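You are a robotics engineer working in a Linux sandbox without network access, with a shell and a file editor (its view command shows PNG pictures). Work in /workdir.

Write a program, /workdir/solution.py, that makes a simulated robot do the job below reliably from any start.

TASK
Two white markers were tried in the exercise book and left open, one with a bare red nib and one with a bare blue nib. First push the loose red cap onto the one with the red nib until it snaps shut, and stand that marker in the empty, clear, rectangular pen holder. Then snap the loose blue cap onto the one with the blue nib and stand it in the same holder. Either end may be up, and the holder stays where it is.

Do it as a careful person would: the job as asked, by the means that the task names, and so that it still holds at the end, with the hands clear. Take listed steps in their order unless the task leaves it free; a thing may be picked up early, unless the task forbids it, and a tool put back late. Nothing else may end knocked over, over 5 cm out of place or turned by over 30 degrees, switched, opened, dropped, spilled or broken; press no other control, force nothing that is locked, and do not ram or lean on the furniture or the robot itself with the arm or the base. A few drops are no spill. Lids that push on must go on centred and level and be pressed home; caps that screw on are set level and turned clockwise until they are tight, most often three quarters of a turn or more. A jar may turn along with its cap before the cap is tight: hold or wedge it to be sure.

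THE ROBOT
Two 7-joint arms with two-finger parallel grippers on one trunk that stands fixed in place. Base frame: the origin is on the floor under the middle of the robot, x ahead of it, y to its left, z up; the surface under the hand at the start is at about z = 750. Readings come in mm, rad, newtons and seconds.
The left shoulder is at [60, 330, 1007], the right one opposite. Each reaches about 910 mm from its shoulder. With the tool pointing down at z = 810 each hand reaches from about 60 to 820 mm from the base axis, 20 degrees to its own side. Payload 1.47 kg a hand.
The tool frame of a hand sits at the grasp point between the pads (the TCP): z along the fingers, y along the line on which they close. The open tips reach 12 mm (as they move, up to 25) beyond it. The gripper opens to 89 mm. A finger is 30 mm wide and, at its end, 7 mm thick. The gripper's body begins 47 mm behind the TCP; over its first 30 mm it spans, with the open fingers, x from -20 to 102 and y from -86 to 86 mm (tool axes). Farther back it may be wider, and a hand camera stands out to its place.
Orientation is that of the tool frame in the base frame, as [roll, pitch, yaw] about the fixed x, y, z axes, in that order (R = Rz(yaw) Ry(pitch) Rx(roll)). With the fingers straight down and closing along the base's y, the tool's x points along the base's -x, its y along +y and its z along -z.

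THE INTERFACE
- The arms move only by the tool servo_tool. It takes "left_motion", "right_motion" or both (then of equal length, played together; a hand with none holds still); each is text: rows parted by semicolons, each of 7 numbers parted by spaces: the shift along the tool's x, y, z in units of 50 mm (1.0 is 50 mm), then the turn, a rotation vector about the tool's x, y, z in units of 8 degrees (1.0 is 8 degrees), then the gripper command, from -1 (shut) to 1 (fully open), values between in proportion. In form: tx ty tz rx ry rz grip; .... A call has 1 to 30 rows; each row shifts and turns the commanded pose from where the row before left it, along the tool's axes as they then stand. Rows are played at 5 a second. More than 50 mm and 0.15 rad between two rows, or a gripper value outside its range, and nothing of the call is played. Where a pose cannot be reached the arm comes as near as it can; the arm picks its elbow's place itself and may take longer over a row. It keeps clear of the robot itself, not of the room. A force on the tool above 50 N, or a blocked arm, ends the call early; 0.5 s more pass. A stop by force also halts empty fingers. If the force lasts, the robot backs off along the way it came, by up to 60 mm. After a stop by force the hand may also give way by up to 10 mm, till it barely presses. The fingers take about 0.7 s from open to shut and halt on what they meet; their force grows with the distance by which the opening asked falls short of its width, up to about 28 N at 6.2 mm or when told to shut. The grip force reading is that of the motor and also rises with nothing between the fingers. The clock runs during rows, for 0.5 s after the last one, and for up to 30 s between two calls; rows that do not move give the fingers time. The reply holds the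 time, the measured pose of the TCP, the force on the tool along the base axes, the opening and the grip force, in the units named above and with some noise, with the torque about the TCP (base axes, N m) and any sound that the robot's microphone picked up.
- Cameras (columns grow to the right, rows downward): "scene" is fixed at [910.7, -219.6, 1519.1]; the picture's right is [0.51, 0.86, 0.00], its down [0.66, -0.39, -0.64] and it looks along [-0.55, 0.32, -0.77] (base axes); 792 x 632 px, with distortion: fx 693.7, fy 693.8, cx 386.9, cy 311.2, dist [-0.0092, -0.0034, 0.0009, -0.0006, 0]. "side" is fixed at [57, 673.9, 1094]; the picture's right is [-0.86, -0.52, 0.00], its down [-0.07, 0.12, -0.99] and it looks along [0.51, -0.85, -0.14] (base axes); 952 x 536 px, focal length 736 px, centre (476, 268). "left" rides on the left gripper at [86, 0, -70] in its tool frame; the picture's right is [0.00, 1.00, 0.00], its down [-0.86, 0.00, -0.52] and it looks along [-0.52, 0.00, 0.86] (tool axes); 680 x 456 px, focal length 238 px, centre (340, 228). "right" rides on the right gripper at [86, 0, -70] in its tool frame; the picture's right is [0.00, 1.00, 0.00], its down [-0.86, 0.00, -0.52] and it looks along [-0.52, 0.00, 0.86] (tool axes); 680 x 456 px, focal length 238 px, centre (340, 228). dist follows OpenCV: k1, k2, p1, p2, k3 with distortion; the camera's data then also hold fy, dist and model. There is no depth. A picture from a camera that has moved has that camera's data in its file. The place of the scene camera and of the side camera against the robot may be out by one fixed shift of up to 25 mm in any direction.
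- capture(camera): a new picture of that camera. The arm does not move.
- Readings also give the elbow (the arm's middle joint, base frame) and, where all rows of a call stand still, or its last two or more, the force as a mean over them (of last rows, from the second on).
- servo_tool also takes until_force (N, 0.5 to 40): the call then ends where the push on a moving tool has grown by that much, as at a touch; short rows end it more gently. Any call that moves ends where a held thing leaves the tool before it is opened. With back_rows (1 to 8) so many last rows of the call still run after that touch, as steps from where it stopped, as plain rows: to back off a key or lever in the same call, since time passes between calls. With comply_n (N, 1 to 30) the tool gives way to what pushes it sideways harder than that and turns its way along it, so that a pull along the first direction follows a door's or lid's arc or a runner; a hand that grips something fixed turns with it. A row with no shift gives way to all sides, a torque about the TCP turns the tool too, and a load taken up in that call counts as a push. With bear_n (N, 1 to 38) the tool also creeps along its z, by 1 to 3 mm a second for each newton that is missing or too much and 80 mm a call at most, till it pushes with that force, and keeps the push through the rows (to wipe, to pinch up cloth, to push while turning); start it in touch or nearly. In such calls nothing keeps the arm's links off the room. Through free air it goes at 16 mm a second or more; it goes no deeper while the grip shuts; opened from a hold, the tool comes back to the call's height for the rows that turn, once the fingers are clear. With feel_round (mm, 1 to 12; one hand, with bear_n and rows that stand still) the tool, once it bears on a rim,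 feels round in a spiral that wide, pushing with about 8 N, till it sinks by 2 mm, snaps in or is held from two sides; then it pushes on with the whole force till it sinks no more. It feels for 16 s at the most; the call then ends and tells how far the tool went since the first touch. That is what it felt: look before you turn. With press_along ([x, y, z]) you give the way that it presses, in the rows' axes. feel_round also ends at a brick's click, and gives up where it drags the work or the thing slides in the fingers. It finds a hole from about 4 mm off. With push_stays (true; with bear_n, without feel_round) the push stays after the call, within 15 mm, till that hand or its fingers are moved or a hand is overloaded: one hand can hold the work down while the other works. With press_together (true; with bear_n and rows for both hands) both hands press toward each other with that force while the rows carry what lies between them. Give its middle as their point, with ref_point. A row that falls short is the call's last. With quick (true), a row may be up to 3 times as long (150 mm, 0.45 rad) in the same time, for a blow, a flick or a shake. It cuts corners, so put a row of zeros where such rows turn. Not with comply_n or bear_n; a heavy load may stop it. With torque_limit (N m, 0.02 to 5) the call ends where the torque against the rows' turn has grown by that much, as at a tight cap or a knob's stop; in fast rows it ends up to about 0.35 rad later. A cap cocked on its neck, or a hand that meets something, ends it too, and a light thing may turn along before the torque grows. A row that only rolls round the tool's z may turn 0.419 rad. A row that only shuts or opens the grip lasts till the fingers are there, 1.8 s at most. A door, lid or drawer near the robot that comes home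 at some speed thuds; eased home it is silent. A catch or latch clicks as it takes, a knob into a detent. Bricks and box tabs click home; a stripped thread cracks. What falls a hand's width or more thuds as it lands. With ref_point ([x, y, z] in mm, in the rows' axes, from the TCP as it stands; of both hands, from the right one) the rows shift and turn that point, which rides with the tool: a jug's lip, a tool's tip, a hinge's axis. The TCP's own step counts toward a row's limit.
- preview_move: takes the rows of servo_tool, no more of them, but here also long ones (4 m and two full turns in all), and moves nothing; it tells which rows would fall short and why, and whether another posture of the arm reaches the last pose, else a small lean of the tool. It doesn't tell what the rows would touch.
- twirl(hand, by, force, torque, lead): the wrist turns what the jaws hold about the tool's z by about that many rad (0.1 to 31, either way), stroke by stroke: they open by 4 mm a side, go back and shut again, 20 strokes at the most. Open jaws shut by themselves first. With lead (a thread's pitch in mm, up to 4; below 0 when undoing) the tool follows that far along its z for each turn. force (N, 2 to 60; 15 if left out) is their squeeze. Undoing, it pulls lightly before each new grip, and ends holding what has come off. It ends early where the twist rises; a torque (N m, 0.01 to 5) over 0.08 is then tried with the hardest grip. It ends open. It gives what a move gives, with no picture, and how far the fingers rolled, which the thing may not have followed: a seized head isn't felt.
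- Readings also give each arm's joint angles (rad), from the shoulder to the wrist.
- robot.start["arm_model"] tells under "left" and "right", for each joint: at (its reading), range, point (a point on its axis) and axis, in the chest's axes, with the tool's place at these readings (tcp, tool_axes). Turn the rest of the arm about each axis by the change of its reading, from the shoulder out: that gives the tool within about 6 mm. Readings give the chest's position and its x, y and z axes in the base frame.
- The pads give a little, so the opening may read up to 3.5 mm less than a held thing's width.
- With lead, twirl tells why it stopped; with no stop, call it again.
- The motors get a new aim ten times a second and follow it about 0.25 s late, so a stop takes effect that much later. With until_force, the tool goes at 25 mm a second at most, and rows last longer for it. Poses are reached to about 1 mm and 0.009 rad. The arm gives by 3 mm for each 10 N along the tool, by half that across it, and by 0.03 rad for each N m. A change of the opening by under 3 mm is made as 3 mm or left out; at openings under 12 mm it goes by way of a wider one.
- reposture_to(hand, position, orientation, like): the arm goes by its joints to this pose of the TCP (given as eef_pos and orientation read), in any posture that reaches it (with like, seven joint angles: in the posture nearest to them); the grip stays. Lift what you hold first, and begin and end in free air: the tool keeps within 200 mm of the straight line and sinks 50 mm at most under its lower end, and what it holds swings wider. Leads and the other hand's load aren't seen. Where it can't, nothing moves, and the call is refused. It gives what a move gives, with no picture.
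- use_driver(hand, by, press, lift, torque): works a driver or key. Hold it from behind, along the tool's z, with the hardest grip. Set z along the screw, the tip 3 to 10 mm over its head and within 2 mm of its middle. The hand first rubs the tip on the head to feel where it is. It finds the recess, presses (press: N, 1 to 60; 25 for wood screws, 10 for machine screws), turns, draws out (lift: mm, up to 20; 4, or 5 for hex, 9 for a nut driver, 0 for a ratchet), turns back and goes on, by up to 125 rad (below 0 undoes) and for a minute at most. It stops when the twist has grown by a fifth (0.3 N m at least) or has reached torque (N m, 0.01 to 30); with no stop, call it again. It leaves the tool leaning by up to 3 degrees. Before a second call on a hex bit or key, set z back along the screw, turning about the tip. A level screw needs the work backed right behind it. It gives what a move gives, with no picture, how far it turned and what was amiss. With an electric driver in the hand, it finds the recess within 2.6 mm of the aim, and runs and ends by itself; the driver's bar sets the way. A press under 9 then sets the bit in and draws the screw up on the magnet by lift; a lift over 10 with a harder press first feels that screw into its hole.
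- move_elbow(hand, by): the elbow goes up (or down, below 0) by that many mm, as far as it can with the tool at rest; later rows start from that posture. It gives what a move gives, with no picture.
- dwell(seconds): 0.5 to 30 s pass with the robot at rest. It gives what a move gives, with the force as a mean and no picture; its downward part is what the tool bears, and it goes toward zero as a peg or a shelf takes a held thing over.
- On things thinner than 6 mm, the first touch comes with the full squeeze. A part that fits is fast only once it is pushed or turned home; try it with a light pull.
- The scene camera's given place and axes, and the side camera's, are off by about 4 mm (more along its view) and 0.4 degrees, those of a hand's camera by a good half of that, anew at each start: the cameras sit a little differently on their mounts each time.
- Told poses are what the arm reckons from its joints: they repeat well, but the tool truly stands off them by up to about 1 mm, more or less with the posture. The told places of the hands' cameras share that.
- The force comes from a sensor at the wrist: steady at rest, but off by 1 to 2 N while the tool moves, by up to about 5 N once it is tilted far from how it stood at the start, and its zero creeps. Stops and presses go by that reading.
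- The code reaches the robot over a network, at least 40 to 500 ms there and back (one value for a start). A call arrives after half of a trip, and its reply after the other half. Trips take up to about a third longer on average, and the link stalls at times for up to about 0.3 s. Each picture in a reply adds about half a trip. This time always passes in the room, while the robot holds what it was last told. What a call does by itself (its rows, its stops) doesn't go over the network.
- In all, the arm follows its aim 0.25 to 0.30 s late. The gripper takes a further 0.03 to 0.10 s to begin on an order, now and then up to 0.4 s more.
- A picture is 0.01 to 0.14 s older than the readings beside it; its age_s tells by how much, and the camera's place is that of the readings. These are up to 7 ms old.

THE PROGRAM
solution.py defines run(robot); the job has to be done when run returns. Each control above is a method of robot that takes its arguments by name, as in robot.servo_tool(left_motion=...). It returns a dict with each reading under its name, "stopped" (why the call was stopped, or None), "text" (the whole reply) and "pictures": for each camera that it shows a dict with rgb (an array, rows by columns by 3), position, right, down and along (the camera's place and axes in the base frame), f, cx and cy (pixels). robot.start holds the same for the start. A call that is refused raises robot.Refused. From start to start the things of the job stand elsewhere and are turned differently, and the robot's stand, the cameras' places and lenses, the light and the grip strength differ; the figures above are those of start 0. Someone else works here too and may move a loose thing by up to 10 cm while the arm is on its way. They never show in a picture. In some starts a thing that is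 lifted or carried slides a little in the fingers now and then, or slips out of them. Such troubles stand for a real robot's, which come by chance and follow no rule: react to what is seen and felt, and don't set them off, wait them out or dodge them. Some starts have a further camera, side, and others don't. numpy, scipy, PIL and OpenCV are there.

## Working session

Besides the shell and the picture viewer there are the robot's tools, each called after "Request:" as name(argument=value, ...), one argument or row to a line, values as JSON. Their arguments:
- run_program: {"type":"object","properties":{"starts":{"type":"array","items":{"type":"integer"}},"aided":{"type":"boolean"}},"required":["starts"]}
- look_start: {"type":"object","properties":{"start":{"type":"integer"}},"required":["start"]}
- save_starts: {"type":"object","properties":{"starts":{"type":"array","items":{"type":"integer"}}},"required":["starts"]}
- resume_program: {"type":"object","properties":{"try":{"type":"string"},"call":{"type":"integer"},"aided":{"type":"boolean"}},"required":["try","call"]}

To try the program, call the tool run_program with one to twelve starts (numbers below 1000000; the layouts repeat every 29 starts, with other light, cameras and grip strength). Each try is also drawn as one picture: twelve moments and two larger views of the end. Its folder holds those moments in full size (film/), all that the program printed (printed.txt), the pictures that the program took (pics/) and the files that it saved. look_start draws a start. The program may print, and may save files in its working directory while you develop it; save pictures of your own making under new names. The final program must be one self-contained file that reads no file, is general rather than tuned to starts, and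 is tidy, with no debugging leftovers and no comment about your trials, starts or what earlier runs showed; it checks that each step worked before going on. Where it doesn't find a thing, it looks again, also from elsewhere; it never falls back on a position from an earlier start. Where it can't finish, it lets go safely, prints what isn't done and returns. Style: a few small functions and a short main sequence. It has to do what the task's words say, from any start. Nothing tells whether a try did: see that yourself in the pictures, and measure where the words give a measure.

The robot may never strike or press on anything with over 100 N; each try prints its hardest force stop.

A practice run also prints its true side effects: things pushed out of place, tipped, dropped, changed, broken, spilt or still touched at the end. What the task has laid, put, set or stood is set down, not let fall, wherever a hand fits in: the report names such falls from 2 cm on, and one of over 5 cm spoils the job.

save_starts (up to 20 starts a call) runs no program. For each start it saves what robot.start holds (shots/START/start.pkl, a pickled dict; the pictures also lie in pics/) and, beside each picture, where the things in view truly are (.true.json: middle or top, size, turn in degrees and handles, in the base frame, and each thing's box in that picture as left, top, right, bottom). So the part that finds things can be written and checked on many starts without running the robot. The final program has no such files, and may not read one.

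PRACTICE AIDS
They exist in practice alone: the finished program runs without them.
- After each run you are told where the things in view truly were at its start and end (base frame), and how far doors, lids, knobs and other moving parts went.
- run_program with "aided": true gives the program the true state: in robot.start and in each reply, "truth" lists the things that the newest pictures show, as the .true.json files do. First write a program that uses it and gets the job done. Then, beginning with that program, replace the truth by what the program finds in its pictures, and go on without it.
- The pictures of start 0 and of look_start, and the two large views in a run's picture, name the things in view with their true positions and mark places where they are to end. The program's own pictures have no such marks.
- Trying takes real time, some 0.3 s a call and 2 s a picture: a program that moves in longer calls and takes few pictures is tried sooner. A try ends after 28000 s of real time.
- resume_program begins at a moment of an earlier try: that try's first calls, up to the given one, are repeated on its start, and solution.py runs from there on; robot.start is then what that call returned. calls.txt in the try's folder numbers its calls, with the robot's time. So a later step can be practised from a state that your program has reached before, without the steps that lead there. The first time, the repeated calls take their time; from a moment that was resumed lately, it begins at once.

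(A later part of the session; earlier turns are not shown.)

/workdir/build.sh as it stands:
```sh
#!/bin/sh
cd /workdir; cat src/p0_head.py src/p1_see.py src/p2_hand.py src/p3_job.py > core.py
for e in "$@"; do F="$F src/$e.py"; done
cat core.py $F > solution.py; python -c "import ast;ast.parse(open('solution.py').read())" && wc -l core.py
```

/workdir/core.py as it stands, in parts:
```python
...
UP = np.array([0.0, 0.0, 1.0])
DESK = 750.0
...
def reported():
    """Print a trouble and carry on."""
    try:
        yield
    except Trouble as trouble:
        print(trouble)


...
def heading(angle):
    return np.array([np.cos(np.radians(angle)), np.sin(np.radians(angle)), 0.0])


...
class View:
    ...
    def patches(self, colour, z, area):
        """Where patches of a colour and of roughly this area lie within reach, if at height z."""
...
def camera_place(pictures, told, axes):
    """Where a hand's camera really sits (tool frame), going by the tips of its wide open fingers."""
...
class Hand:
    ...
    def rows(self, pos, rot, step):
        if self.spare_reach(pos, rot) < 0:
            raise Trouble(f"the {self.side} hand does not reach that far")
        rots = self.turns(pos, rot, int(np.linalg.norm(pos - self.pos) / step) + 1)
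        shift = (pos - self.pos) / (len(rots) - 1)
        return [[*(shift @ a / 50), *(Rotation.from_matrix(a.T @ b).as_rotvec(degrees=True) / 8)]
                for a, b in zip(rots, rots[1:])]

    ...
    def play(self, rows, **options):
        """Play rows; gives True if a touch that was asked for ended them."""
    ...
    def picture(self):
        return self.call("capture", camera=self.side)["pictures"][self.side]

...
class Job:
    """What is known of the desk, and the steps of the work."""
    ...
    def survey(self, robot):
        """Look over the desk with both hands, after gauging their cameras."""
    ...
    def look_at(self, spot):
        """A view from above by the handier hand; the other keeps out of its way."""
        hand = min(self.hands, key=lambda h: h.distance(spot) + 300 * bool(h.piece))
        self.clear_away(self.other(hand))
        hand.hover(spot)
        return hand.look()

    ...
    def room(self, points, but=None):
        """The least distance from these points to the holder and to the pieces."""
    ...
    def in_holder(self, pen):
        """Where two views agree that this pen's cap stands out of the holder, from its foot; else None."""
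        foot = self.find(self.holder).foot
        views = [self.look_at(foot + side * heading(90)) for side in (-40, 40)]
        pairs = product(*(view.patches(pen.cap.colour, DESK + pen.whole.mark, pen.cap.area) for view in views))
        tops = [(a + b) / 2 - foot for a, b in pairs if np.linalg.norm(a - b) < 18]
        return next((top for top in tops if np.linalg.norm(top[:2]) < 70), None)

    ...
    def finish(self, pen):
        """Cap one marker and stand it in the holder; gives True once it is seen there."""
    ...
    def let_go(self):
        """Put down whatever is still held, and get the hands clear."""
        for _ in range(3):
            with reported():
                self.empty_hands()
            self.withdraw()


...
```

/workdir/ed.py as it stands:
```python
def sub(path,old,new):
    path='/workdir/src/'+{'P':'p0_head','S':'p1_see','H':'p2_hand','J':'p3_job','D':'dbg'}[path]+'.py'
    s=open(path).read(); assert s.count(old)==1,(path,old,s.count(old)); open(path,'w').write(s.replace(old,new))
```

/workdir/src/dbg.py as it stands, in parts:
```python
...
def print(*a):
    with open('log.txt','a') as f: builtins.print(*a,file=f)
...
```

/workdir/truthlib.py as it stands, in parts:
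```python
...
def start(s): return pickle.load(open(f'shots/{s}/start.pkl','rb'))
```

```bash
cd /workdir && rm -rf src_v5 && cp -r src src_v5 && cat > e1.py <<'E'
from ed import sub
sub('P','from itertools import product','from itertools import dropwhile, product')
sub('P','''    """Print a trouble and carry on."""''','''    """Say which step did not work out, and carry on."""''')
sub('H','''    def look(self):
''','''    def gauge_camera(self):
        pictures = self.robot.start["pictures"][self.side], self.picture()
        self.eye = camera_place(pictures, self.eye, self.eye_axes)

    def look(self):
''')
sub('J','''    def survey(self, robot):''','''    def survey(self):''')
sub('J','''            hand.eye = camera_place([robot.start["pictures"][hand.side], hand.picture()], hand.eye, hand.eye_axes)
''','''            hand.gauge_camera()
''')
sub('J','''            cost = np.linalg.norm((spot - home) / (4, 8, 1)) - min(self.room([spot]), 130) / 4
''','''            next_grip = spot, spot + 110 * heading(yaw) + 50 * UP
            cost = np.linalg.norm((spot - home) / (4, 8, 1)) - min(self.room(next_grip), 130) / 4
''')
sub('J','''        """Where two views agree that this pen's cap stands out of the holder, from its foot; else None."""
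        foot = self.find(self.holder).foot
        views = [self.look_at(foot + side * heading(90)) for side in (-40, 40)]
        pairs = product(*(view.patches(pen.cap.colour, DESK + pen.whole.mark, pen.cap.area) for view in views))
        tops = [(a + b) / 2 - foot for a, b in pairs if np.linalg.norm(a - b) < 18]
        return next((top for top in tops if np.linalg.norm(top[:2]) < 70), None)
''','''        """Whether two views agree that this pen's cap stands out of the holder."""
        foot = self.holder.place.foot
        views = [self.look_at(foot + side * heading(90)) for side in (-40, 40)]
        for a, b in product(*(view.patches(pen.colour, DESK + pen.whole.mark, pen.cap.area) for view in views)):
            top = (a + b) / 2 - foot
            if np.linalg.norm(a - b) < 18 and np.linalg.norm(top[:2]) < 70:
                pen.whole.place = None
                self.filled.append(top)
                return True
        return False
''')
sub('S','''        self.seat = barrel[-1][0]
''','''        self.colour, self.seat = colour, barrel[-1][0]
''')
sub('J','''                top = self.in_holder(pen) if pen.snapped and not any(h.piece for h in self.hands) else None
                if top is not None:
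                    pen.whole.place = None
                    self.filled.append(top)
                    return True
                self.find(self.holder)
                if self.capper''','''                if len(self.bare) == 0:
                    self.survey()
                self.find(self.holder)
                if pen.snapped and not any(hand.piece for hand in self.hands) and self.in_holder(pen):
                    return True
                if self.capper''')
sub('J','''    for _ in range(3):
        with reported():
            job.survey(robot)
            break
    for number, pen in enumerate(job.pens):
        if not job.finish(pen):
            for rest in job.pens[number:]:
                print(f"Not done: the {rest.cap.colour} marker is not capped and standing in the holder.")
            break
    job.let_go()''','''    undone = list(dropwhile(job.finish, job.pens))
    job.let_go()
    for pen in undone:
        state = "is capped but was not seen standing" if pen.snapped else "is neither capped nor"
        print(f"Not done: the {pen.colour} marker {state} in the holder.")''')
E
python e1.py && cat > src/x_move.py <<'E'


# ---- experiment: a thing is believed to be elsewhere once (as if it had been moved after the look)
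_f2=Job.find; DONE=set()
def find(self,thing):
    r=_f2(self,thing)
    k=int(round(self.hands[0].robot.start['left_eef_pos'][0]*10))%2
    plan=[{'red open marker':(35,-45),'blue cap':(30,25),'pen holder':(0,0)},{'red cap':(-8,14),'blue open marker':(12,-22),'pen holder':(45,-40)}][k]
    key=thing.name
    if key=='pen holder' and not self.filled and not any(p.snapped for p in self.pens):
        return r
    if key=='pen holder' and not (self.filled and not self.pens[1].snapped):
        return r
    if key in plan and key not in DONE:
        DONE.add(key); thing.place=r._replace(foot=r.foot+np.array([*plan[key],0])); print('OFFSET',key,plan[key])
    return thing.place
Job.find=find
E
./build.sh dbg x_move
```

```text
903 core.py
```

Request:
run_program(
  starts=[81,82,83,84],
  aided=true,
)

```text
start 81: the program ran to its end; ended at 576 s after 319 calls; force stops 0; side effects: none; picture: runs/031_start81/film.png
truly, at the start (base frame, mm): red whiteboard marker middle [620.0, -141.0, 758.0], turned 117.0 degrees; pen holder middle [672.0, 41.0, 801.0], turned 138.0 degrees; blue big-tank marker middle [533.0, -70.0, 759.0], turned 86.0 degrees; blue big-tank marker cap middle [530.0, 169.0, 769.0], turned -90.0 degrees; red whiteboard marker cap middle [650.0, 200.0, 768.0], turned -90.0 degrees
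truly, at the end (base frame, mm): red whiteboard marker middle [698.0, 31.0, 824.0], turned -85.0 degrees; pen holder middle [670.0, 41.0, 801.0], turned 137.0 degrees; blue big-tank marker middle [645.0, 53.0, 814.0], turned -78.0 degrees; scale tare key middle [773.0, 335.0, 766.0], slid to -0.0 (shut 0.0, open 2.0); scale power key middle [788.0, 446.0, 766.0], slid to -0.0 (shut 0.0, open 2.0); blue big-tank marker cap middle [636.0, 50.0, 865.0], turned -117.0 degrees; charging pad middle [750.0, -485.0, 754.0], turned -90.0 degrees; red whiteboard marker cap middle [712.0, 33.0, 886.0], turned -99.0 degrees; desk scale middle [856.0, 379.0, 759.0], turned -98.0 degrees; right desk drawer middle [629.0, -170.0, 652.0], slid to 0.0 (shut 0.0, open 320.0); charging pad lead middle [850.0, -529.0, 752.0]; exercise book's left page middle [839.0, 99.0, 754.0], its own corners [[727.0, 154.0, 753.0], [744.0, 17.0, 752.0], [952.0, 44.0, 752.0], [935.0, 180.0, 756.0]], 100% lying open; exercise book cover middle [840.0, 97.0, 752.0], turned to 0.0 degrees (shut 180.0, open 0.0); game controller middle [962.0, -237.0, 768.0], turned -90.0 degrees; exercise book's right page middle [857.0, -40.0, 754.0], its own corners [[744.0, 15.0, 752.0], [761.0, -121.0, 754.0], [970.0, -95.0, 753.0], [952.0, 42.0, 752.0]], 100% lying open; exercise book middle [857.0, -41.0, 752.0], turned -83.0 degrees
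truly, parts that move: right desk drawer slides from 0 (shut) to 320 (open) mm: 0 at the start, 0 to 0 on the way, 0 at the end; scale tare key slides from 0 (shut) to 2 (open) mm: -0 at the start, -0 to -0 on the way, -0 at the end; left desk drawer slides from 0 (shut) to 320 (open) mm: 0 at the start, 0 to 0 on the way, 0 at the end; exercise book cover turns from 180 (shut) to 0 (open) degrees: 0 at the start, 0 to 0 on the way, 0 at the end; scale power key slides from 0 (shut) to 2 (open) mm: -0 at the start, -0 to -0 on the way, -0 at the end; thumb stick turns from 0 (shut) to 20 (open) degrees: 0 at the start, 0 to 0 on the way, 0 at the end; controller back button slides from 0 (shut) to 2 (open) mm: -0 at the start, -0 to -0 on the way, -0 at the end; controller pairing button slides from 0 (shut) to 2 (open) mm: -0 at the start, -0 to -0 on the way, -0 at the end

start 82: the program ran to its end; ended at 683 s after 404 calls; force stops 0; side effects: none; picture: runs/031_start82/film.png
truly, at the start (base frame, mm): red whiteboard marker middle [570.0, -191.0, 758.0], turned 117.0 degrees; pen holder middle [638.0, 1.0, 801.0], turned 76.0 degrees; blue big-tank marker middle [483.0, -120.0, 759.0], turned 86.0 degrees; blue big-tank marker cap middle [480.0, 119.0, 769.0], turned -90.0 degrees; red whiteboard marker cap middle [600.0, 150.0, 768.0], turned -90.0 degrees; scale tare key middle [723.0, 285.0, 766.0], slid to -0.0 (shut 0.0, open 2.0)
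truly, at the end (base frame, mm): red whiteboard marker middle [642.0, -29.0, 824.0], turned -90.0 degrees; pen holder middle [638.0, 2.0, 801.0], turned 75.0 degrees; blue big-tank marker middle [636.0, 30.0, 814.0], turned -89.0 degrees; scale tare key middle [723.0, 285.0, 766.0], slid to -0.0 (shut 0.0, open 2.0); scale power key middle [738.0, 396.0, 766.0], slid to -0.0 (shut 0.0, open 2.0); blue big-tank marker cap middle [630.0, 36.0, 865.0], turned -84.0 degrees; red whiteboard marker cap middle [651.0, -37.0, 886.0], turned -122.0 degrees; charging pad middle [700.0, -535.0, 754.0], turned -90.0 degrees; desk scale middle [806.0, 329.0, 759.0], turned -98.0 degrees; exercise book's right page middle [807.0, -90.0, 754.0], its own corners [[694.0, -35.0, 752.0], [711.0, -171.0, 754.0], [920.0, -145.0, 753.0], [902.0, -8.0, 752.0]], 100% lying open; charging pad lead middle [800.0, -579.0, 752.0]; exercise book middle [807.0, -91.0, 752.0], turned -83.0 degrees; controller back button middle [928.0, -287.0, 786.0], slid to -0.0 (shut 0.0, open 2.0); exercise book's left page middle [789.0, 49.0, 754.0], its own corners [[677.0, 104.0, 753.0], [694.0, -33.0, 752.0], [902.0, -6.0, 752.0], [885.0, 130.0, 756.0]], 100% lying open; exercise book cover middle [790.0, 47.0, 752.0], turned to 0.0 degrees (shut 180.0, open 0.0); game controller middle [912.0, -287.0, 768.0], turned -90.0 degrees
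truly, parts that move: scale tare key slides from 0 (shut) to 2 (open) mm: -0 at the start, -0 to -0 on the way, -0 at the end; right desk drawer slides from 0 (shut) to 320 (open) mm: 0 at the start, 0 to 0 on the way, 0 at the end; controller back button slides from 0 (shut) to 2 (open) mm: -0 at the start, -0 to -0 on the way, -0 at the end; scale power key slides from 0 (shut) to 2 (open) mm: -0 at the start, -0 to -0 on the way, -0 at the end; left desk drawer slides from 0 (shut) to 320 (open) mm: 0 at the start, 0 to 0 on the way, 0 at the end; exercise book cover turns from 180 (shut) to 0 (open) degrees: 0 at the start, 0 to 0 on the way, 0 at the end; controller pairing button slides from 0 (shut) to 2 (open) mm: -0 at the start, -0 to -0 on the way, -0 at the end; thumb stick turns from 0 (shut) to 20 (open) degrees: 0 at the start, 0 to 0 on the way, 0 at the end

start 83: the program ran to its end; ended at 585 s after 395 calls; force stops 0; side effects: blue board marker/cap on the floor; picture: runs/031_start83/film.png
truly, at the start (base frame, mm): red whiteboard marker middle [570.0, -191.0, 758.0], turned 117.0 degrees; pen holder middle [452.0, 4.0, 801.0], turned -166.0 degrees; blue big-tank marker middle [483.0, -120.0, 759.0], turned 86.0 degrees; blue big-tank marker cap middle [480.0, 119.0, 769.0], turned -90.0 degrees
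truly, at the end (base frame, mm): red whiteboard marker middle [482.0, -1.0, 824.0], turned -99.0 degrees; pen holder middle [452.0, 4.0, 801.0], turned -166.0 degrees; blue big-tank marker middle [562.0, -138.0, 759.0], turned -1.0 degrees; scale tare key middle [723.0, 285.0, 766.0], slid to -0.0 (shut 0.0, open 2.0); scale power key middle [738.0, 396.0, 766.0], slid to -0.0 (shut 0.0, open 2.0); charging pad middle [700.0, -535.0, 754.0], turned -90.0 degrees; red whiteboard marker cap middle [492.0, -10.0, 886.0], turned -113.0 degrees; desk scale middle [806.0, 329.0, 759.0], turned -98.0 degrees; exercise book's right page middle [807.0, -90.0, 754.0], its own corners [[694.0, -35.0, 752.0], [711.0, -171.0, 754.0], [920.0, -145.0, 753.0], [902.0, -8.0, 752.0]], 100% lying open; charging pad lead middle [800.0, -579.0, 752.0]; exercise book middle [807.0, -91.0, 752.0], turned -83.0 degrees; exercise book's left page middle [789.0, 49.0, 754.0], its own corners [[677.0, 104.0, 753.0], [694.0, -33.0, 752.0], [902.0, -6.0, 752.0], [885.0, 130.0, 756.0]], 100% lying open; exercise book cover middle [790.0, 47.0, 752.0], turned to 0.0 degrees (shut 180.0, open 0.0); game controller middle [912.0, -287.0, 768.0], turned -90.0 degrees; small whiteboard middle [750.0, 660.0, 753.0], turned -87.0 degrees
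truly, parts that move: right desk drawer slides from 0 (shut) to 320 (open) mm: 0 at the start, 0 to 0 on the way, 0 at the end; scale tare key slides from 0 (shut) to 2 (open) mm: -0 at the start, -0 to -0 on the way, -0 at the end; scale power key slides from 0 (shut) to 2 (open) mm: -0 at the start, -0 to -0 on the way, -0 at the end; left desk drawer slides from 0 (shut) to 320 (open) mm: 0 at the start, 0 to 0 on the way, 0 at the end; exercise book cover turns from 180 (shut) to 0 (open) degrees: 0 at the start, 0 to 0 on the way, 0 at the end; thumb stick turns from 0 (shut) to 20 (open) degrees: 0 at the start, 0 to 0 on the way, 0 at the end

start 84: the program ran to its end; ended at 543 s after 328 calls; force stops 0; side effects: none; picture: runs/031_start84/film.png
truly, at the start (base frame, mm): red whiteboard marker middle [620.0, -241.0, 758.0], turned 117.0 degrees; pen holder middle [463.0, 28.0, 801.0], turned 95.0 degrees; blue big-tank marker middle [533.0, -170.0, 759.0], turned 86.0 degrees; blue big-tank marker cap middle [530.0, 69.0, 769.0], turned -90.0 degrees
truly, at the end (base frame, mm): red whiteboard marker middle [477.0, 3.0, 824.0], turned -92.0 degrees; pen holder middle [461.0, 29.0, 801.0], turned 97.0 degrees; blue big-tank marker middle [449.0, 54.0, 814.0], turned -96.0 degrees; scale power key middle [788.0, 346.0, 766.0], slid to -0.0 (shut 0.0, open 2.0); scale tare key middle [773.0, 235.0, 766.0], slid to -0.0 (shut 0.0, open 2.0); blue big-tank marker cap middle [441.0, 57.0, 866.0], turned -133.0 degrees; desk scale middle [856.0, 279.0, 759.0], turned -98.0 degrees; red whiteboard marker cap middle [488.0, -4.0, 886.0], turned -120.0 degrees; charging pad middle [750.0, -585.0, 754.0], turned -90.0 degrees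; exercise book's right page middle [857.0, -140.0, 754.0], its own corners [[744.0, -85.0, 752.0], [761.0, -221.0, 754.0], [970.0, -195.0, 753.0], [952.0, -58.0, 752.0]], 100% lying open; exercise book middle [857.0, -141.0, 752.0], turned -83.0 degrees; small whiteboard middle [800.0, 610.0, 753.0], turned -87.0 degrees; controller back button middle [978.0, -337.0, 786.0], slid to -0.0 (shut 0.0, open 2.0); game controller middle [962.0, -337.0, 768.0], turned -90.0 degrees; charging pad lead middle [850.0, -629.0, 752.0]
truly, parts that move: right desk drawer slides from 0 (shut) to 320 (open) mm: 0 at the start, 0 to 0 on the way, 0 at the end; scale power key slides from 0 (shut) to 2 (open) mm: -0 at the start, -0 to -0 on the way, -0 at the end; scale tare key slides from 0 (shut) to 2 (open) mm: -0 at the start, -0 to -0 on the way, -0 at the end; left desk drawer slides from 0 (shut) to 320 (open) mm: 0 at the start, 0 to 0 on the way, 0 at the end; exercise book cover turns from 180 (shut) to 0 (open) degrees: 0 at the start, 0 to 0 on the way, 0 at the end; controller back button slides from 0 (shut) to 2 (open) mm: -0 at the start, -0 to -0 on the way, -0 at the end
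```

```bash
cd /workdir && for s in 81 82 84; do echo == $s; grep -vE '^      v|^  (found|grab|refit|chose|feel|press|in holder)|snap None' runs/031_start$s/log.txt | cut -c1-150; done; echo; grep -v '^      v' runs/031_start83/log.txt | cut -c1-170 | sed -n '18,70p'
```

```text
== 81
OFFSET red cap (-8, 14)
the red cap is no longer where it was
  laid down
OFFSET pen holder (45, -40)
OFFSET blue open marker (12, -22)
the blue open marker is no longer where it was
END t 575.7 calls 319
== 82
OFFSET red open marker (35, -45)
the red open marker is no longer where it was
OFFSET pen holder (0, 0)
OFFSET blue cap (30, 25)
the blue cap is no longer where it was
  laid down
    ! 406.5 thud, thud stopped in row 7 (left hand): the held thing left the tool; the commanded pose is now the measured one
the blue cap slipped out of the left hand
  laid down
END t 682.6 calls 404
== 84
OFFSET red cap (-8, 14)
the red cap is no longer where it was
  laid down
OFFSET pen holder (45, -40)
OFFSET blue open marker (12, -22)
the blue open marker is no longer where it was
END t 542.5 calls 328

  chose right [585.1   2.1 839.1] [-74.1   0.  -90. ] room 46
  feel right True left [ 0.4  0.9 20.1] foot [580.3  20.8 754.1] F [1.1 0.1 1.3] el 1113 J1 0.29 J2 1.03 J7 -2.46
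  refit red open marker v12 score 0.67 [-2.4 -0.6  0. ] err [-0.4  1.3  1.3] tilt 0/0 yaw 78/-74.0
  refit red cap v12 score 0.64 [ 0.   2.8 -1.1] err [ 1.2  0.2 -0.9] tilt 2/0 yaw -12/-89.0
  feel left True left [ 1.4 -0.4  5.5] foot [582.2  19.8 866.2] F [-0.2 -0.5  1. ] el 1243 J1 0.61 J2 0.48 J7 0.27
  feel left True left [-0.5 -0.1  9.6] foot  F [ 0.  -0.4  0. ] el 1241 J1 0.60 J2 0.49 J7 0.27
    ! 219.0 snap None
  press True 23 [-1.8  0.4 21.4] [-2.  -0.1 22.8] [-2.   0.5 23. ] [ 0.4 -0.5 -1. ] [576.5  21.2 941.2]
  grab left red capped marker 13.6 err [-0.3  0.9  1.1] tilt 0/0 yaw 69/-74.0 t 227.1 call 140
  chose left [ 468.2   11.9 1074.1] [ 142.1    0.  -165.1] room 63
  refit red capped marker v14 score 0.60 [-1.5  4.1  0. ] err [-0.3  0.5 -2.9] tilt 0/0 yaw -168/-98.0
  feel left True left [ 1.2 -0.2 12.2] foot [472.2  10.5 750.2] F [ 0.4 -0.1  0.3] el 1296 J1 0.66 J2 0.06 J7 0.01
  feel left False left [-0.3  0.1 -0.2] foot [471.7  10.2 752. ] F [-0.2 -0.1 -0.4] el 1279 J1 0.66 J2 0.24 J7 0.01
  found pen holder [451.5   4.8 750. ] err [-0.5  0.8] 0
  in holder True [[482.0, -1.0, 824.0], 12] t 300.3
  found pen holder [451.5   4.9 750. ] err [-0.5  0.9] 0
OFFSET pen holder (45, -40)
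  found blue cap [479.1 121.2 750. ] err [-0.9  2.2  0.5] tilt 0/0 yaw 0/-90.0
  found blue open marker [ 480.6 -180.5  759. ] err [-0.1 -0.6  0. ] tilt 90/90 yaw 88/86.0
OFFSET blue open marker (12, -22)
  chose right [ 495.1 -137.5  779.7] [ -92.3    0.  -164. ] room 15
the blue open marker is no longer where it was
  found pen holder [451.6   4.1 750. ] err [-0.4  0.1] -0
  found blue cap [479.3 120.8 750. ] err [-0.7  1.8  0.5] tilt 0/0 yaw 0/-90.0
  found blue open marker [ 480.  -179.2  759. ] err [-0.4  0.7  0. ] tilt 90/90 yaw 88/86.0
  chose right [ 483.5 -118.2  779.7] [ -82.5    0.  -164. ] room 17
  grab right blue open marker 18.0 err [-1.1  1.2  0. ] tilt 90/90 yaw 88/8.0 t 368.9 call 229
  chose left [479.3 120.8 789. ] [ 150.    0. -180.] room 18
  grab left blue cap 19.6 err [-0.6  0.2  0.5] tilt 0/0 yaw 0/-91.0 t 389.2 call 242
  chose right [600.4  56.2 816. ] [-84.2   0.  -90. ] room 39
    ! 393.2 thud stopped in row 5 (left hand): the held thing left the tool; the commanded pose is now the measured one
the blue cap slipped out of the left hand
    ! 394.4 thud, thud None
  found pen holder [451.9   4.5 750. ] err [-0.1  0.5] 0
the blue cap is not found
  found pen holder [451.5   4.2 750. ] err [-0.5  0.2] -0
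the blue cap is not found
  found pen holder [451.5   4.5 750. ] err [-0.5  0.5] 0
the blue cap is not found
  chose right [ 560.  -140.   780.3] [  90.    0. -164.] room 37
  feel right True left [ 1.3  1.1 21. ] foot [561.6 -78.4 762.1] F [-0.6  0.  -0.1] el 1215 J1 0.96 J2 0.64 J7 1.95
  laid down
Not done: the blue marker is neither capped nor in the holder.
END t 584.9 calls 395
```

```bash
cd /workdir && for f in $(grep -l "left the tool" runs/*/log.txt); do echo "== $f"; awk '/^  grab left/{g=$0} /^  chose left/{c=$0} /left the tool/{print substr(g,1,40) " ... " substr(g,index(g," t ")); print substr($0,1,50); n=3; if (pc!="") print pc} n>0 && /found (red|blue) (cap|capped)|not found/{print substr($0,1,90); n=0} /^  chose left/{pc=substr($0,1,70)}' $f; done 2>&1 | head -90
```

```text
== runs/010_start19/log.txt
 ... 
  ! left 43.4 [ 518.9  -19.1 1064.9] stopped in ro
 ... 
STOP stopped in row 6 (left hand): the held thing 
== runs/010_start3/log.txt
 ... 
  ! left 132.4 [518.8 116.5 795.6] stopped in row 
 ... 
STOP stopped in row 1 (left hand): the held thing 
== runs/013_start17/log.txt
  grab left blue cap 19.6 err [ 2.1 -0.7 ...  t 309.6 call 144
    ! 315.3 thud stopped in row 9 (left hand): the
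  chose left [430.6 120.2 789. ] [-180.    0.  180.] room 32
  found blue cap [408.3 416.8 759.2] err [ 1.2  1.1 -0.8] tilt 90/90 yaw 141/-130.0
== runs/013_start19/log.txt
  grab left red cap 14.9 err [ 1.6 -1.4  ...  t 74.1 call 44
    ! 77.5 thud stopped in row 6 (left hand): the 
  chose left [651.1 150.  789. ] [-180.    0.  180.] room 96
  found red cap [579.8 124.5 758. ] err [1.  0.5 1. ] tilt 90/94 yaw 86/172.0
== runs/014_start23/log.txt
  grab left red cap 14.8 err [1.5 0.  0. ...  t 77.9 call 42
    ! 79.7 None stopped in row 6 (left hand): the 
  chose left [650.3 200.5 789. ] [-180.    0.  180.] room 42
  found red cap [674.  188.4 750. ] err [-0.   0.4  0. ] tilt 0/0 yaw 0/-74.0
== runs/014_start24/log.txt
  grab left red cap 13.6 err [-1.4  0.1  ...  t 370.5 call 224
    ! 426.4 None stopped in row 24 (left hand): th
  chose left [601.7 149.2 789. ] [-180.    0.  180.] room 34
the red cap is not found
== runs/014_start6/log.txt
  grab left red cap 14.8 err [ 1.1 -0.2  ...  t 80.6 call 41
    ! 84.8 thud stopped in row 7 (left hand): the 
  chose left [550.3 149.5 789. ] [-180.    0.  180.] room 95
  found red cap [532.6 255.9 758. ] err [-0.2  0.1  1. ] tilt 90/94 yaw -99/167.0
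  grab left red cap 14.8 err [ 1.6 -2.1  ...  t 540.0 call 308
    ! 541.9 None stopped in row 7 (left hand): the
  chose left [560.5  62.1 789. ] [-180.    0.  180.] room 29
the red cap is not found
== runs/023_start6/log.txt
  grab left red cap 14.8 err [ 1.3 -0.2  ...  t 94.1 call 53
    ! 122.7 thud stopped in row 14 (left hand): th
  chose left [550.5 149.5 789. ] [-180.    0.  180.] room 95
  found red cap [ 356.6 -112.8  750. ] err [0.6 0.2 0. ] tilt 0/0 yaw 0/-100.0
  grab left red cap 15.2 err [ 1.6 -0.7  ...  t 167.4 call 87
    ! 171.6 thud stopped in row 8 (left hand): the
  chose left [ 356.6 -112.8  789. ] [-180.    0.  180.] room 41
  found red cap [405.9  84.3 750. ] err [-0.1 -0.7  0. ] tilt 0/0 yaw 0/-174.0
  grab left red cap 14.8 err [1.2 1.2 0. ...  t 209.7 call 113
    ! 214.5 thud stopped in row 11 (left hand): th
  chose left [405.9  84.3 789. ] [-150.    0.  180.] room 15
  found red cap [460.6 233.  758. ] err [ 0.4 -0.5  1. ] tilt 90/94 yaw -103/167.0
  grab left red cap 14.8 err [1.6 1.  0. ...  t 299.7 call 161
    ! 398.6 thud stopped in row 6 (left hand): the
  chose left [561.6  40.7 789. ] [-165.    0.  180.] room 15
  found red cap [554.7  -9.3 758. ] err [ 0.1 -0.3  1. ] tilt 90/94 yaw 92/-177.0
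  grab left red cap 15.2 err [1.5 0.2 0. ...  t 500.4 call 252
    ! 504.9 thud stopped in row 9 (left hand): the
  chose left [559.3  39.7 789. ] [-150.    0.  180.] room 23
  found red cap [543. 332. 758.] err [-0.1  0.5  1. ] tilt 90/94 yaw 78/165.0
  grab left red cap 14.8 err [1.  0.1 0. ...  t 594.9 call 301
    ! 599.5 thud stopped in row 9 (left hand): the
  chose left [580.9  80.5 789. ] [-180.    0.  180.] room 53
== runs/024_start2/log.txt
  grab left red cap 14.8 err [1.4 0.8 0. ...  t 91.4 call 53
    ! 96.4 thud, thud stopped in row 8 (left hand)
  chose left [600.9  99.7 789. ] [-180.    0.  180.] room 39
  found red cap [473.9 198.6 758. ] err [1.4 0.2 1. ] tilt 90/94 yaw 36/-34.0
== runs/024_start6/log.txt
  grab left red cap 14.8 err [ 1.6 -0.   ...  t 92.6 call 52
    ! 116.7 thud stopped in row 10 (left hand): th
  chose left [550.5 149.7 789. ] [-180.    0.  180.] room 95
  found red cap [392.    1.6 758. ] err [-0.5 -0.8  1. ] tilt 90/94 yaw -105/-4.0
  grab left red cap 14.0 err [-1. -2.  1 ...  t 159.0 call 83
    ! 171.9 thud, thud stopped in row 12 (left han
  chose left [545.   61.6 782.8] [  76.9    0.  -120. ] room 46
  found red cap [473.5 130.6 758. ] err [ 0.5 -0.4  1. ] tilt 90/94 yaw -56/42.0
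  grab left red cap 14.8 err [1.2 0.6 0. ...  t 253.6 call 134
    ! 281.6 thud stopped in row 8 (left hand): the
  chose left [559.4  40.4 789. ] [-150.    0.  180.] room 22
  found red cap [472.3 129.5 758. ] err [-0.2 -0.3  1. ] tilt 90/94 yaw 150/67.0
== runs/027_start17/log.txt
  grab left capped red marker 14.8 err [ ...  t 208.7 call 106
    ! 223.7 None stopped in row 4 (left hand): the
  chose left [ 354.4  -19.9 1073.3] [ 130.1    0.  -164.9] room 63
  found blue cap [430.8 120.4 750. ] err [0.8 1.4 0.5] tilt 0/0 yaw 0/-90.0
== runs/027_start6/log.txt
  grab left capped red marker 14.4 err [ ...  t 178.6 call 105
    ! 192.1 thud stopped in row 6 (left hand): the
  chose left [ 533.6  -82.9 1074.9] [ 138.9    0.  -157.3] room 63
```

View /workdir/runs/031_start83/film.png

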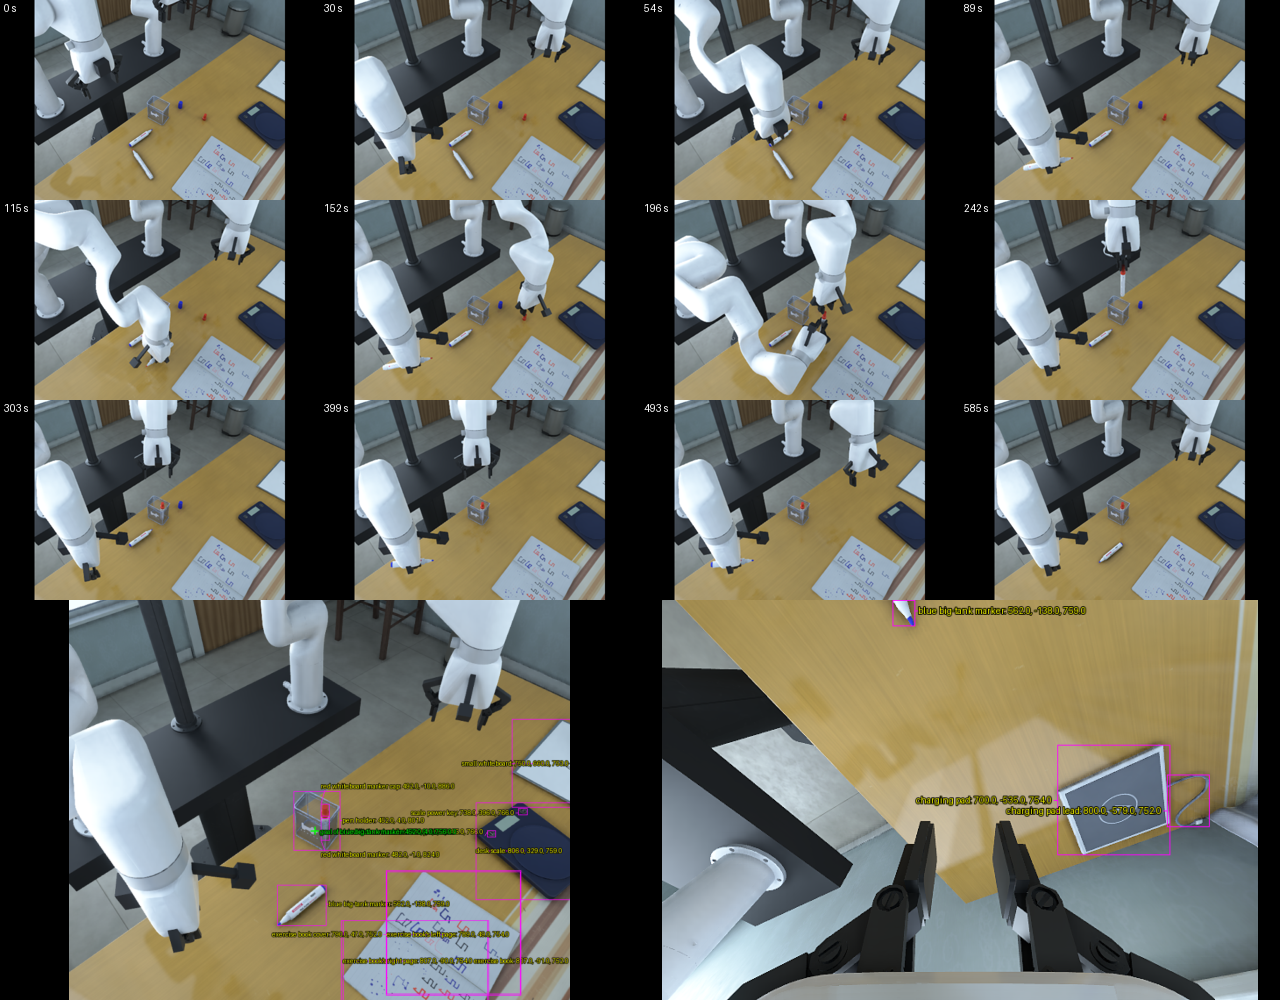

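```bash
cd /workdir && python - <<'E'
from ed import sub
sub('H','''        self.play(self.rows(pos, self.rot if rot is None else rot, 40) + [[0] * 6])
''','''        self.play(self.rows(pos, self.rot if rot is None else rot, 12 if self.piece else 40) + [[0] * 6])
''')
sub('D','''print('    !',s.clock,out.get('heard'),out['stopped'])''','''print('    !',s.clock,out.get('heard'),out['stopped'][:50] if out['stopped'] else None,out.get('left_eef_pos'))''')
E
./build.sh dbg
```

```text
903 core.py
```

Request:
run_program(
  starts=[6,70,82,83],
  aided=true,
)

```text
start 6: the program ran to its end; ended at 625 s after 329 calls; force stops 0; side effects: none; picture: runs/032_start6/film.png
truly, at the start (base frame, mm): red whiteboard marker middle [520.0, -191.0, 758.0], turned 117.0 degrees; pen holder middle [525.0, -70.0, 801.0], turned 126.0 degrees; blue big-tank marker middle [433.0, -120.0, 759.0], turned 86.0 degrees; blue big-tank marker cap middle [430.0, 119.0, 769.0], turned -90.0 degrees; red whiteboard marker cap middle [550.0, 150.0, 768.0], turned -90.0 degrees; scale tare key middle [673.0, 285.0, 766.0], slid to -0.0 (shut 0.0, open 2.0)
truly, at the end (base frame, mm): red whiteboard marker middle [551.0, -85.0, 824.0], turned -97.0 degrees; pen holder middle [524.0, -70.0, 801.0], turned 126.0 degrees; blue big-tank marker middle [502.0, -54.0, 814.0], turned -98.0 degrees; red whiteboard marker cap middle [563.0, -86.0, 886.0], turned -130.0 degrees; scale tare key middle [673.0, 285.0, 766.0], slid to -0.0 (shut 0.0, open 2.0); scale power key middle [688.0, 396.0, 766.0], slid to -0.0 (shut 0.0, open 2.0); blue big-tank marker cap middle [493.0, -54.0, 866.0], turned -131.0 degrees; charging pad middle [650.0, -535.0, 754.0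], turned -90.0 degrees; desk scale middle [756.0, 329.0, 759.0], turned -98.0 degrees; exercise book's right page middle [757.0, -90.0, 754.0], its own corners [[644.0, -35.0, 752.0], [661.0, -171.0, 754.0], [870.0, -145.0, 753.0], [852.0, -8.0, 752.0]], 100% lying open; exercise book middle [757.0, -91.0, 752.0], turned -83.0 degrees; charging pad lead middle [750.0, -579.0, 752.0]; game controller middle [862.0, -287.0, 768.0], turned -90.0 degrees; exercise book's left page middle [739.0, 49.0, 754.0], its own corners [[627.0, 104.0, 753.0], [644.0, -33.0, 752.0], [852.0, -6.0, 752.0], [835.0, 130.0, 756.0]], 100% lying open; exercise book cover middle [740.0, 47.0, 752.0], turned to 0.0 degrees (shut 180.0, open 0.0); controller pairing button middle [890.0, -272.0, 786.0], slid to -0.0 (shut 0.0, open 2.0)
truly, parts that move: scale tare key slides from 0 (shut) to 2 (open) mm: -0 at the start, -0 to -0 on the way, -0 at the end; controller pairing button slides from 0 (shut) to 2 (open) mm: -0 at the start, -0 to -0 on the way, -0 at the end; thumb stick turns from 0 (shut) to 20 (open) degrees: 0 at the start, 0 to 0 on the way, 0 at the end; scale power key slides from 0 (shut) to 2 (open) mm: -0 at the start, -0 to -0 on the way, -0 at the end; exercise book cover turns from 180 (shut) to 0 (open) degrees: 0 at the start, 0 to 0 on the way, 0 at the end; controller back button slides from 0 (shut) to 2 (open) mm: -0 at the start, -0 to -0 on the way, -0 at the end

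start 70: the program ran to its end; ended at 446 s after 248 calls; force stops 0; side effects: none; picture: runs/032_start70/film.png
truly, at the start (base frame, mm): red whiteboard marker middle [620.0, -191.0, 758.0], turned 117.0 degrees; pen holder middle [616.0, 78.0, 801.0], turned -173.0 degrees; blue big-tank marker middle [533.0, -120.0, 759.0], turned 86.0 degrees; blue big-tank marker cap middle [530.0, 119.0, 769.0], turned -90.0 degrees
truly, at the end (base frame, mm): red whiteboard marker middle [645.0, 71.0, 823.0], turned -86.0 degrees; pen holder middle [616.0, 79.0, 801.0], turned -173.0 degrees; blue big-tank marker middle [590.0, 85.0, 814.0], turned -87.0 degrees; blue big-tank marker cap middle [583.0, 92.0, 866.0], turned -138.0 degrees; scale tare key middle [773.0, 285.0, 766.0], slid to -0.0 (shut 0.0, open 2.0); scale power key middle [788.0, 396.0, 766.0], slid to -0.0 (shut 0.0, open 2.0); red whiteboard marker cap middle [654.0, 59.0, 885.0], turned -22.0 degrees; charging pad middle [750.0, -535.0, 754.0], turned -90.0 degrees; desk scale middle [856.0, 329.0, 759.0], turned -98.0 degrees; right desk drawer middle [629.0, -220.0, 652.0], slid to 0.0 (shut 0.0, open 320.0); exercise book's right page middle [857.0, -90.0, 754.0], its own corners [[744.0, -35.0, 752.0], [761.0, -171.0, 754.0], [970.0, -145.0, 753.0], [952.0, -8.0, 752.0]], 100% lying open; charging pad lead middle [850.0, -579.0, 752.0]; exercise book middle [857.0, -91.0, 752.0], turned -83.0 degrees; game controller middle [962.0, -287.0, 768.0], turned -90.0 degrees; exercise book's left page middle [839.0, 49.0, 754.0], its own corners [[727.0, 104.0, 753.0], [744.0, -33.0, 752.0], [952.0, -6.0, 752.0], [935.0, 130.0, 756.0]], 100% lying open; exercise book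 cover middle [840.0, 47.0, 752.0], turned to 0.0 degrees (shut 180.0, open 0.0)
truly, parts that move: right desk drawer slides from 0 (shut) to 320 (open) mm: 0 at the start, 0 to 0 on the way, 0 at the end; scale tare key slides from 0 (shut) to 2 (open) mm: -0 at the start, -0 to -0 on the way, -0 at the end; scale power key slides from 0 (shut) to 2 (open) mm: -0 at the start, -0 to -0 on the way, -0 at the end; left desk drawer slides from 0 (shut) to 320 (open) mm: 0 at the start, 0 to 0 on the way, 0 at the end; exercise book cover turns from 180 (shut) to 0 (open) degrees: 0 at the start, 0 to 0 on the way, 0 at the end; thumb stick turns from 0 (shut) to 20 (open) degrees: 0 at the start, 0 to 0 on the way, 0 at the end

start 82: the program ran to its end; ended at 623 s after 342 calls; force stops 0; side effects: none; picture: runs/032_start82/film.png
truly, at the start (base frame, mm): red whiteboard marker middle [570.0, -191.0, 758.0], turned 117.0 degrees; pen holder middle [638.0, 1.0, 801.0], turned 76.0 degrees; blue big-tank marker middle [483.0, -120.0, 759.0], turned 86.0 degrees; blue big-tank marker cap middle [480.0, 119.0, 769.0], turned -90.0 degrees; red whiteboard marker cap middle [600.0, 150.0, 768.0], turned -90.0 degrees; scale tare key middle [723.0, 285.0, 766.0], slid to -0.0 (shut 0.0, open 2.0)
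truly, at the end (base frame, mm): red whiteboard marker middle [641.0, -27.0, 824.0], turned -92.0 degrees; pen holder middle [638.0, 3.0, 801.0], turned 75.0 degrees; blue big-tank marker middle [635.0, 31.0, 814.0], turned -88.0 degrees; scale tare key middle [723.0, 285.0, 766.0], slid to -0.0 (shut 0.0, open 2.0); scale power key middle [738.0, 396.0, 766.0], slid to -0.0 (shut 0.0, open 2.0); blue big-tank marker cap middle [630.0, 37.0, 866.0], turned -148.0 degrees; red whiteboard marker cap middle [651.0, -36.0, 886.0], turned -115.0 degrees; charging pad middle [700.0, -535.0, 754.0], turned -90.0 degrees; desk scale middle [806.0, 329.0, 759.0], turned -98.0 degrees; exercise book's right page middle [807.0, -90.0, 754.0], its own corners [[694.0, -35.0, 752.0], [711.0, -171.0, 754.0], [920.0, -145.0, 753.0], [902.0, -8.0, 752.0]], 100% lying open; exercise book middle [807.0, -91.0, 752.0], turned -83.0 degrees; charging pad lead middle [800.0, -579.0, 752.0]; controller back button middle [928.0, -287.0, 786.0], slid to -0.0 (shut 0.0, open 2.0); exercise book's left page middle [789.0, 49.0, 754.0], its own corners [[677.0, 104.0, 753.0], [694.0, -33.0, 752.0], [902.0, -6.0, 752.0], [885.0, 130.0, 756.0]], 100% lying open; exercise book cover middle [790.0, 47.0, 752.0], turned to 0.0 degrees (shut 180.0, open 0.0); game controller middle [912.0, -287.0, 768.0], turned -90.0 degrees
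truly, parts that move: scale tare key slides from 0 (shut) to 2 (open) mm: -0 at the start, -0 to -0 on the way, -0 at the end; right desk drawer slides from 0 (shut) to 320 (open) mm: 0 at the start, 0 to 0 on the way, 0 at the end; controller back button slides from 0 (shut) to 2 (open) mm: -0 at the start, -0 to -0 on the way, -0 at the end; scale power key slides from 0 (shut) to 2 (open) mm: -0 at the start, -0 to -0 on the way, -0 at the end; left desk drawer slides from 0 (shut) to 320 (open) mm: 0 at the start, 0 to 0 on the way, 0 at the end; exercise book cover turns from 180 (shut) to 0 (open) degrees: 0 at the start, 0 to 0 on the way, 0 at the end; thumb stick turns from 0 (shut) to 20 (open) degrees: 0 at the start, 0 to 0 on the way, 0 at the end; controller pairing button slides from 0 (shut) to 2 (open) mm: -0 at the start, -0 to -0 on the way, -0 at the end

start 83: the program ran to its end; ended at 656 s after 370 calls; force stops 0; side effects: none; picture: runs/032_start83/film.png
truly, at the start (base frame, mm): red whiteboard marker middle [570.0, -191.0, 758.0], turned 117.0 degrees; pen holder middle [452.0, 4.0, 801.0], turned -166.0 degrees; blue big-tank marker middle [483.0, -120.0, 759.0], turned 86.0 degrees; blue big-tank marker cap middle [480.0, 119.0, 769.0], turned -90.0 degrees
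truly, at the end (base frame, mm): red whiteboard marker middle [481.0, 0.0, 824.0], turned -100.0 degrees; pen holder middle [451.0, 4.0, 801.0], turned -166.0 degrees; blue big-tank marker middle [424.0, 7.0, 814.0], turned -102.0 degrees; scale tare key middle [723.0, 285.0, 766.0], slid to -0.0 (shut 0.0, open 2.0); scale power key middle [738.0, 396.0, 766.0], slid to -0.0 (shut 0.0, open 2.0); charging pad middle [700.0, -535.0, 754.0], turned -90.0 degrees; red whiteboard marker cap middle [491.0, -10.0, 886.0], turned 79.0 degrees; desk scale middle [806.0, 329.0, 759.0], turned -98.0 degrees; blue big-tank marker cap middle [417.0, 13.0, 866.0], turned -104.0 degrees; exercise book's right page middle [807.0, -90.0, 754.0], its own corners [[694.0, -35.0, 752.0], [711.0, -171.0, 754.0], [920.0, -145.0, 753.0], [902.0, -8.0, 752.0]], 100% lying open; exercise book middle [807.0, -91.0, 752.0], turned -83.0 degrees; charging pad lead middle [800.0, -579.0, 752.0]; exercise book's left page middle [789.0, 49.0, 754.0], its own corners [[677.0, 104.0, 753.0], [694.0, -33.0, 752.0], [902.0, -6.0, 752.0], [885.0, 130.0, 756.0]], 100% lying open; exercise book cover middle [790.0, 47.0, 752.0], turned to 0.0 degrees (shut 180.0, open 0.0); game controller middle [912.0, -287.0, 768.0], turned -90.0 degrees; small whiteboard middle [750.0, 660.0, 753.0], turned -87.0 degrees
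truly, parts that move: right desk drawer slides from 0 (shut) to 320 (open) mm: 0 at the start, 0 to 0 on the way, 0 at the end; scale tare key slides from 0 (shut) to 2 (open) mm: -0 at the start, -0 to -0 on the way, -0 at the end; scale power key slides from 0 (shut) to 2 (open) mm: -0 at the start, -0 to -0 on the way, -0 at the end; left desk drawer slides from 0 (shut) to 320 (open) mm: 0 at the start, 0 to 0 on the way, 0 at the end; exercise book cover turns from 180 (shut) to 0 (open) degrees: 0 at the start, 0 to 0 on the way, 0 at the end; thumb stick turns from 0 (shut) to 20 (open) degrees: 0 at the start, 0 to 0 on the way, 0 at the end
```

```bash
cd /workdir && for s in 6 70 82 83; do echo == $s; awk '/^  grab left/{g=$0} /left the|held thing/{print substr(g,1,28) " ... " substr(g,index(g," t ")); n=3} /^(the|Not|    ! |END|  laid)/ && !/snap/{print substr($0,1,150)} n>0 && /found (red|blue) (cap|capped)|not found/{print substr($0,1,90); n=0}' runs/032_start$s/log.txt; done
```

```text
== 6
  grab left red cap 14.8 err ...  t 101.2 call 55
    ! 103.8 thud stopped in row 10 (left hand): the held thing left [551.9, 150.9, 905.2]
the red cap slipped out of the left hand
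  found red cap [553.5 258.5 758. ] err [ 0.6 -0.4  1. ] tilt 90/94 yaw -93/42.0
  laid down
END t 624.4 calls 329
== 70
END t 446.3 calls 248
== 82
  grab left blue cap 19.6 er ...  t 304.3 call 179
    ! 310.9 thud stopped in row 9 (left hand): the held thing left  [506.4, 212.0, 957.4]
the blue cap slipped out of the left hand
  found blue cap [593.4  99.2 759.4] err [ 0.6 -1.3  0.4] tilt 90/91 yaw 144/50.0
  laid down
END t 622.8 calls 342
== 83
  grab left red cap 14.8 err ...  t 89.8 call 54
    ! 97.5 thud, thud stopped in row 14 (left hand): the held thing left [548.0, 305.6, 958.9]
the red cap slipped out of the left hand
  found red cap [498.8 222.6 758. ] err [-1.4  1.2  1. ] tilt 90/94 yaw 49/-31.0
  laid down
the right hand met something on its way
END t 655.8 calls 370
```

```bash
cd /workdir && grep -v '^      v' runs/032_start83/log.txt | cut -c1-170 | grep -B12 -A12 "met something"
```

```text
  found pen holder [451.9   4.9 750. ] err [-0.1  0.9] 0
  found red cap [498.8 222.6 758. ] err [-1.4  1.2  1. ] tilt 90/94 yaw 49/-31.0
  chose right [ 600.  -140.   776.9] [  90.     0.1 -180. ] room 62
  feel right True left [ 0.9  0.4 26.8] foot [600.1 -52.7 767.4] F [0.  0.3 0.6] el 1222 J1 0.57 J2 0.59 J7 1.76
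  laid down
  chose left [519.1 246.1 780.7] [-130.7    0.   150. ] room 92
  grab left red cap 14.0 err [0.7 2.3 0. ] tilt 90/94 yaw 50/-31.0 t 158.9 call 91
  chose left [598.7  82.2 782.4] [  93.4    0.  -119.9] room 39
  feel left True left [ 0.3 -0.3 18.5] foot [600.3  59.7 752.5] F [0.7 0.5 1. ] el 1194 J1 0.36 J2 0.72 J7 -2.46
  found red cap [598.6  60.5 750. ] err [-0.4  1.5  0. ] tilt 0/0 yaw 0/121.0
  chose right [ 600.9 -139.7  776.5] [ 100.5    0.  -180. ] room 63
  feel right True left [ 0.1 -0.1  8.3] foot  F [0.1 0.3 0.7] el 1219 J1 0.51 J2 0.60 J7 1.62
the right hand met something on its way
  found pen holder [451.5   4.9 750. ] err [-0.5  0.9] 0
  found red cap [598.7  59.9 750. ] err [-0.3  0.9  0. ] tilt 0/0 yaw 0/121.0
  found red open marker [600.  -53.8 758. ] err [-0.4 -1.3  0. ] tilt 90/90 yaw -89/-179.0
  chose right [ 600.7 -140.8  776.5] [ 80.5   0.  180. ] room 63
  grab right red open marker 15.6 err [-3.  2.  0.] tilt 90/90 yaw -89/8.0 t 256.0 call 143
  chose left [598.7  59.9 789. ] [-180.    0.  180.] room 57
  grab left red cap 14.8 err [1.5 1.  0. ] tilt 0/0 yaw 0/121.0 t 280.6 call 155
  chose right [602.   40.9 839.5] [-84.2   0.  -90.4] room 38
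  feel right True left [ 0.6 -0.3 18.9] foot [600.3  59.8 752.9] F [0.7 0.2 1.1] el 1129 J1 0.07 J2 0.98 J7 -2.50
  refit red open marker v19 score 0.69 [-0.8 -0.9  0. ] err [-0.1  1.   1.5] tilt 0/0 yaw 9/-84.0
  refit red cap v19 score 0.63 [ 0.  -0.2  0. ] err [ 1.  -0.4  0.4] tilt 0/0 yaw -52/97.0
  feel left True left [ 1.  -0.2  6.6] foot [601.4  57.9 867.6] F [ 0.3 -0.6  0.9] el 1237 J1 0.58 J2 0.51 J7 -0.01
```

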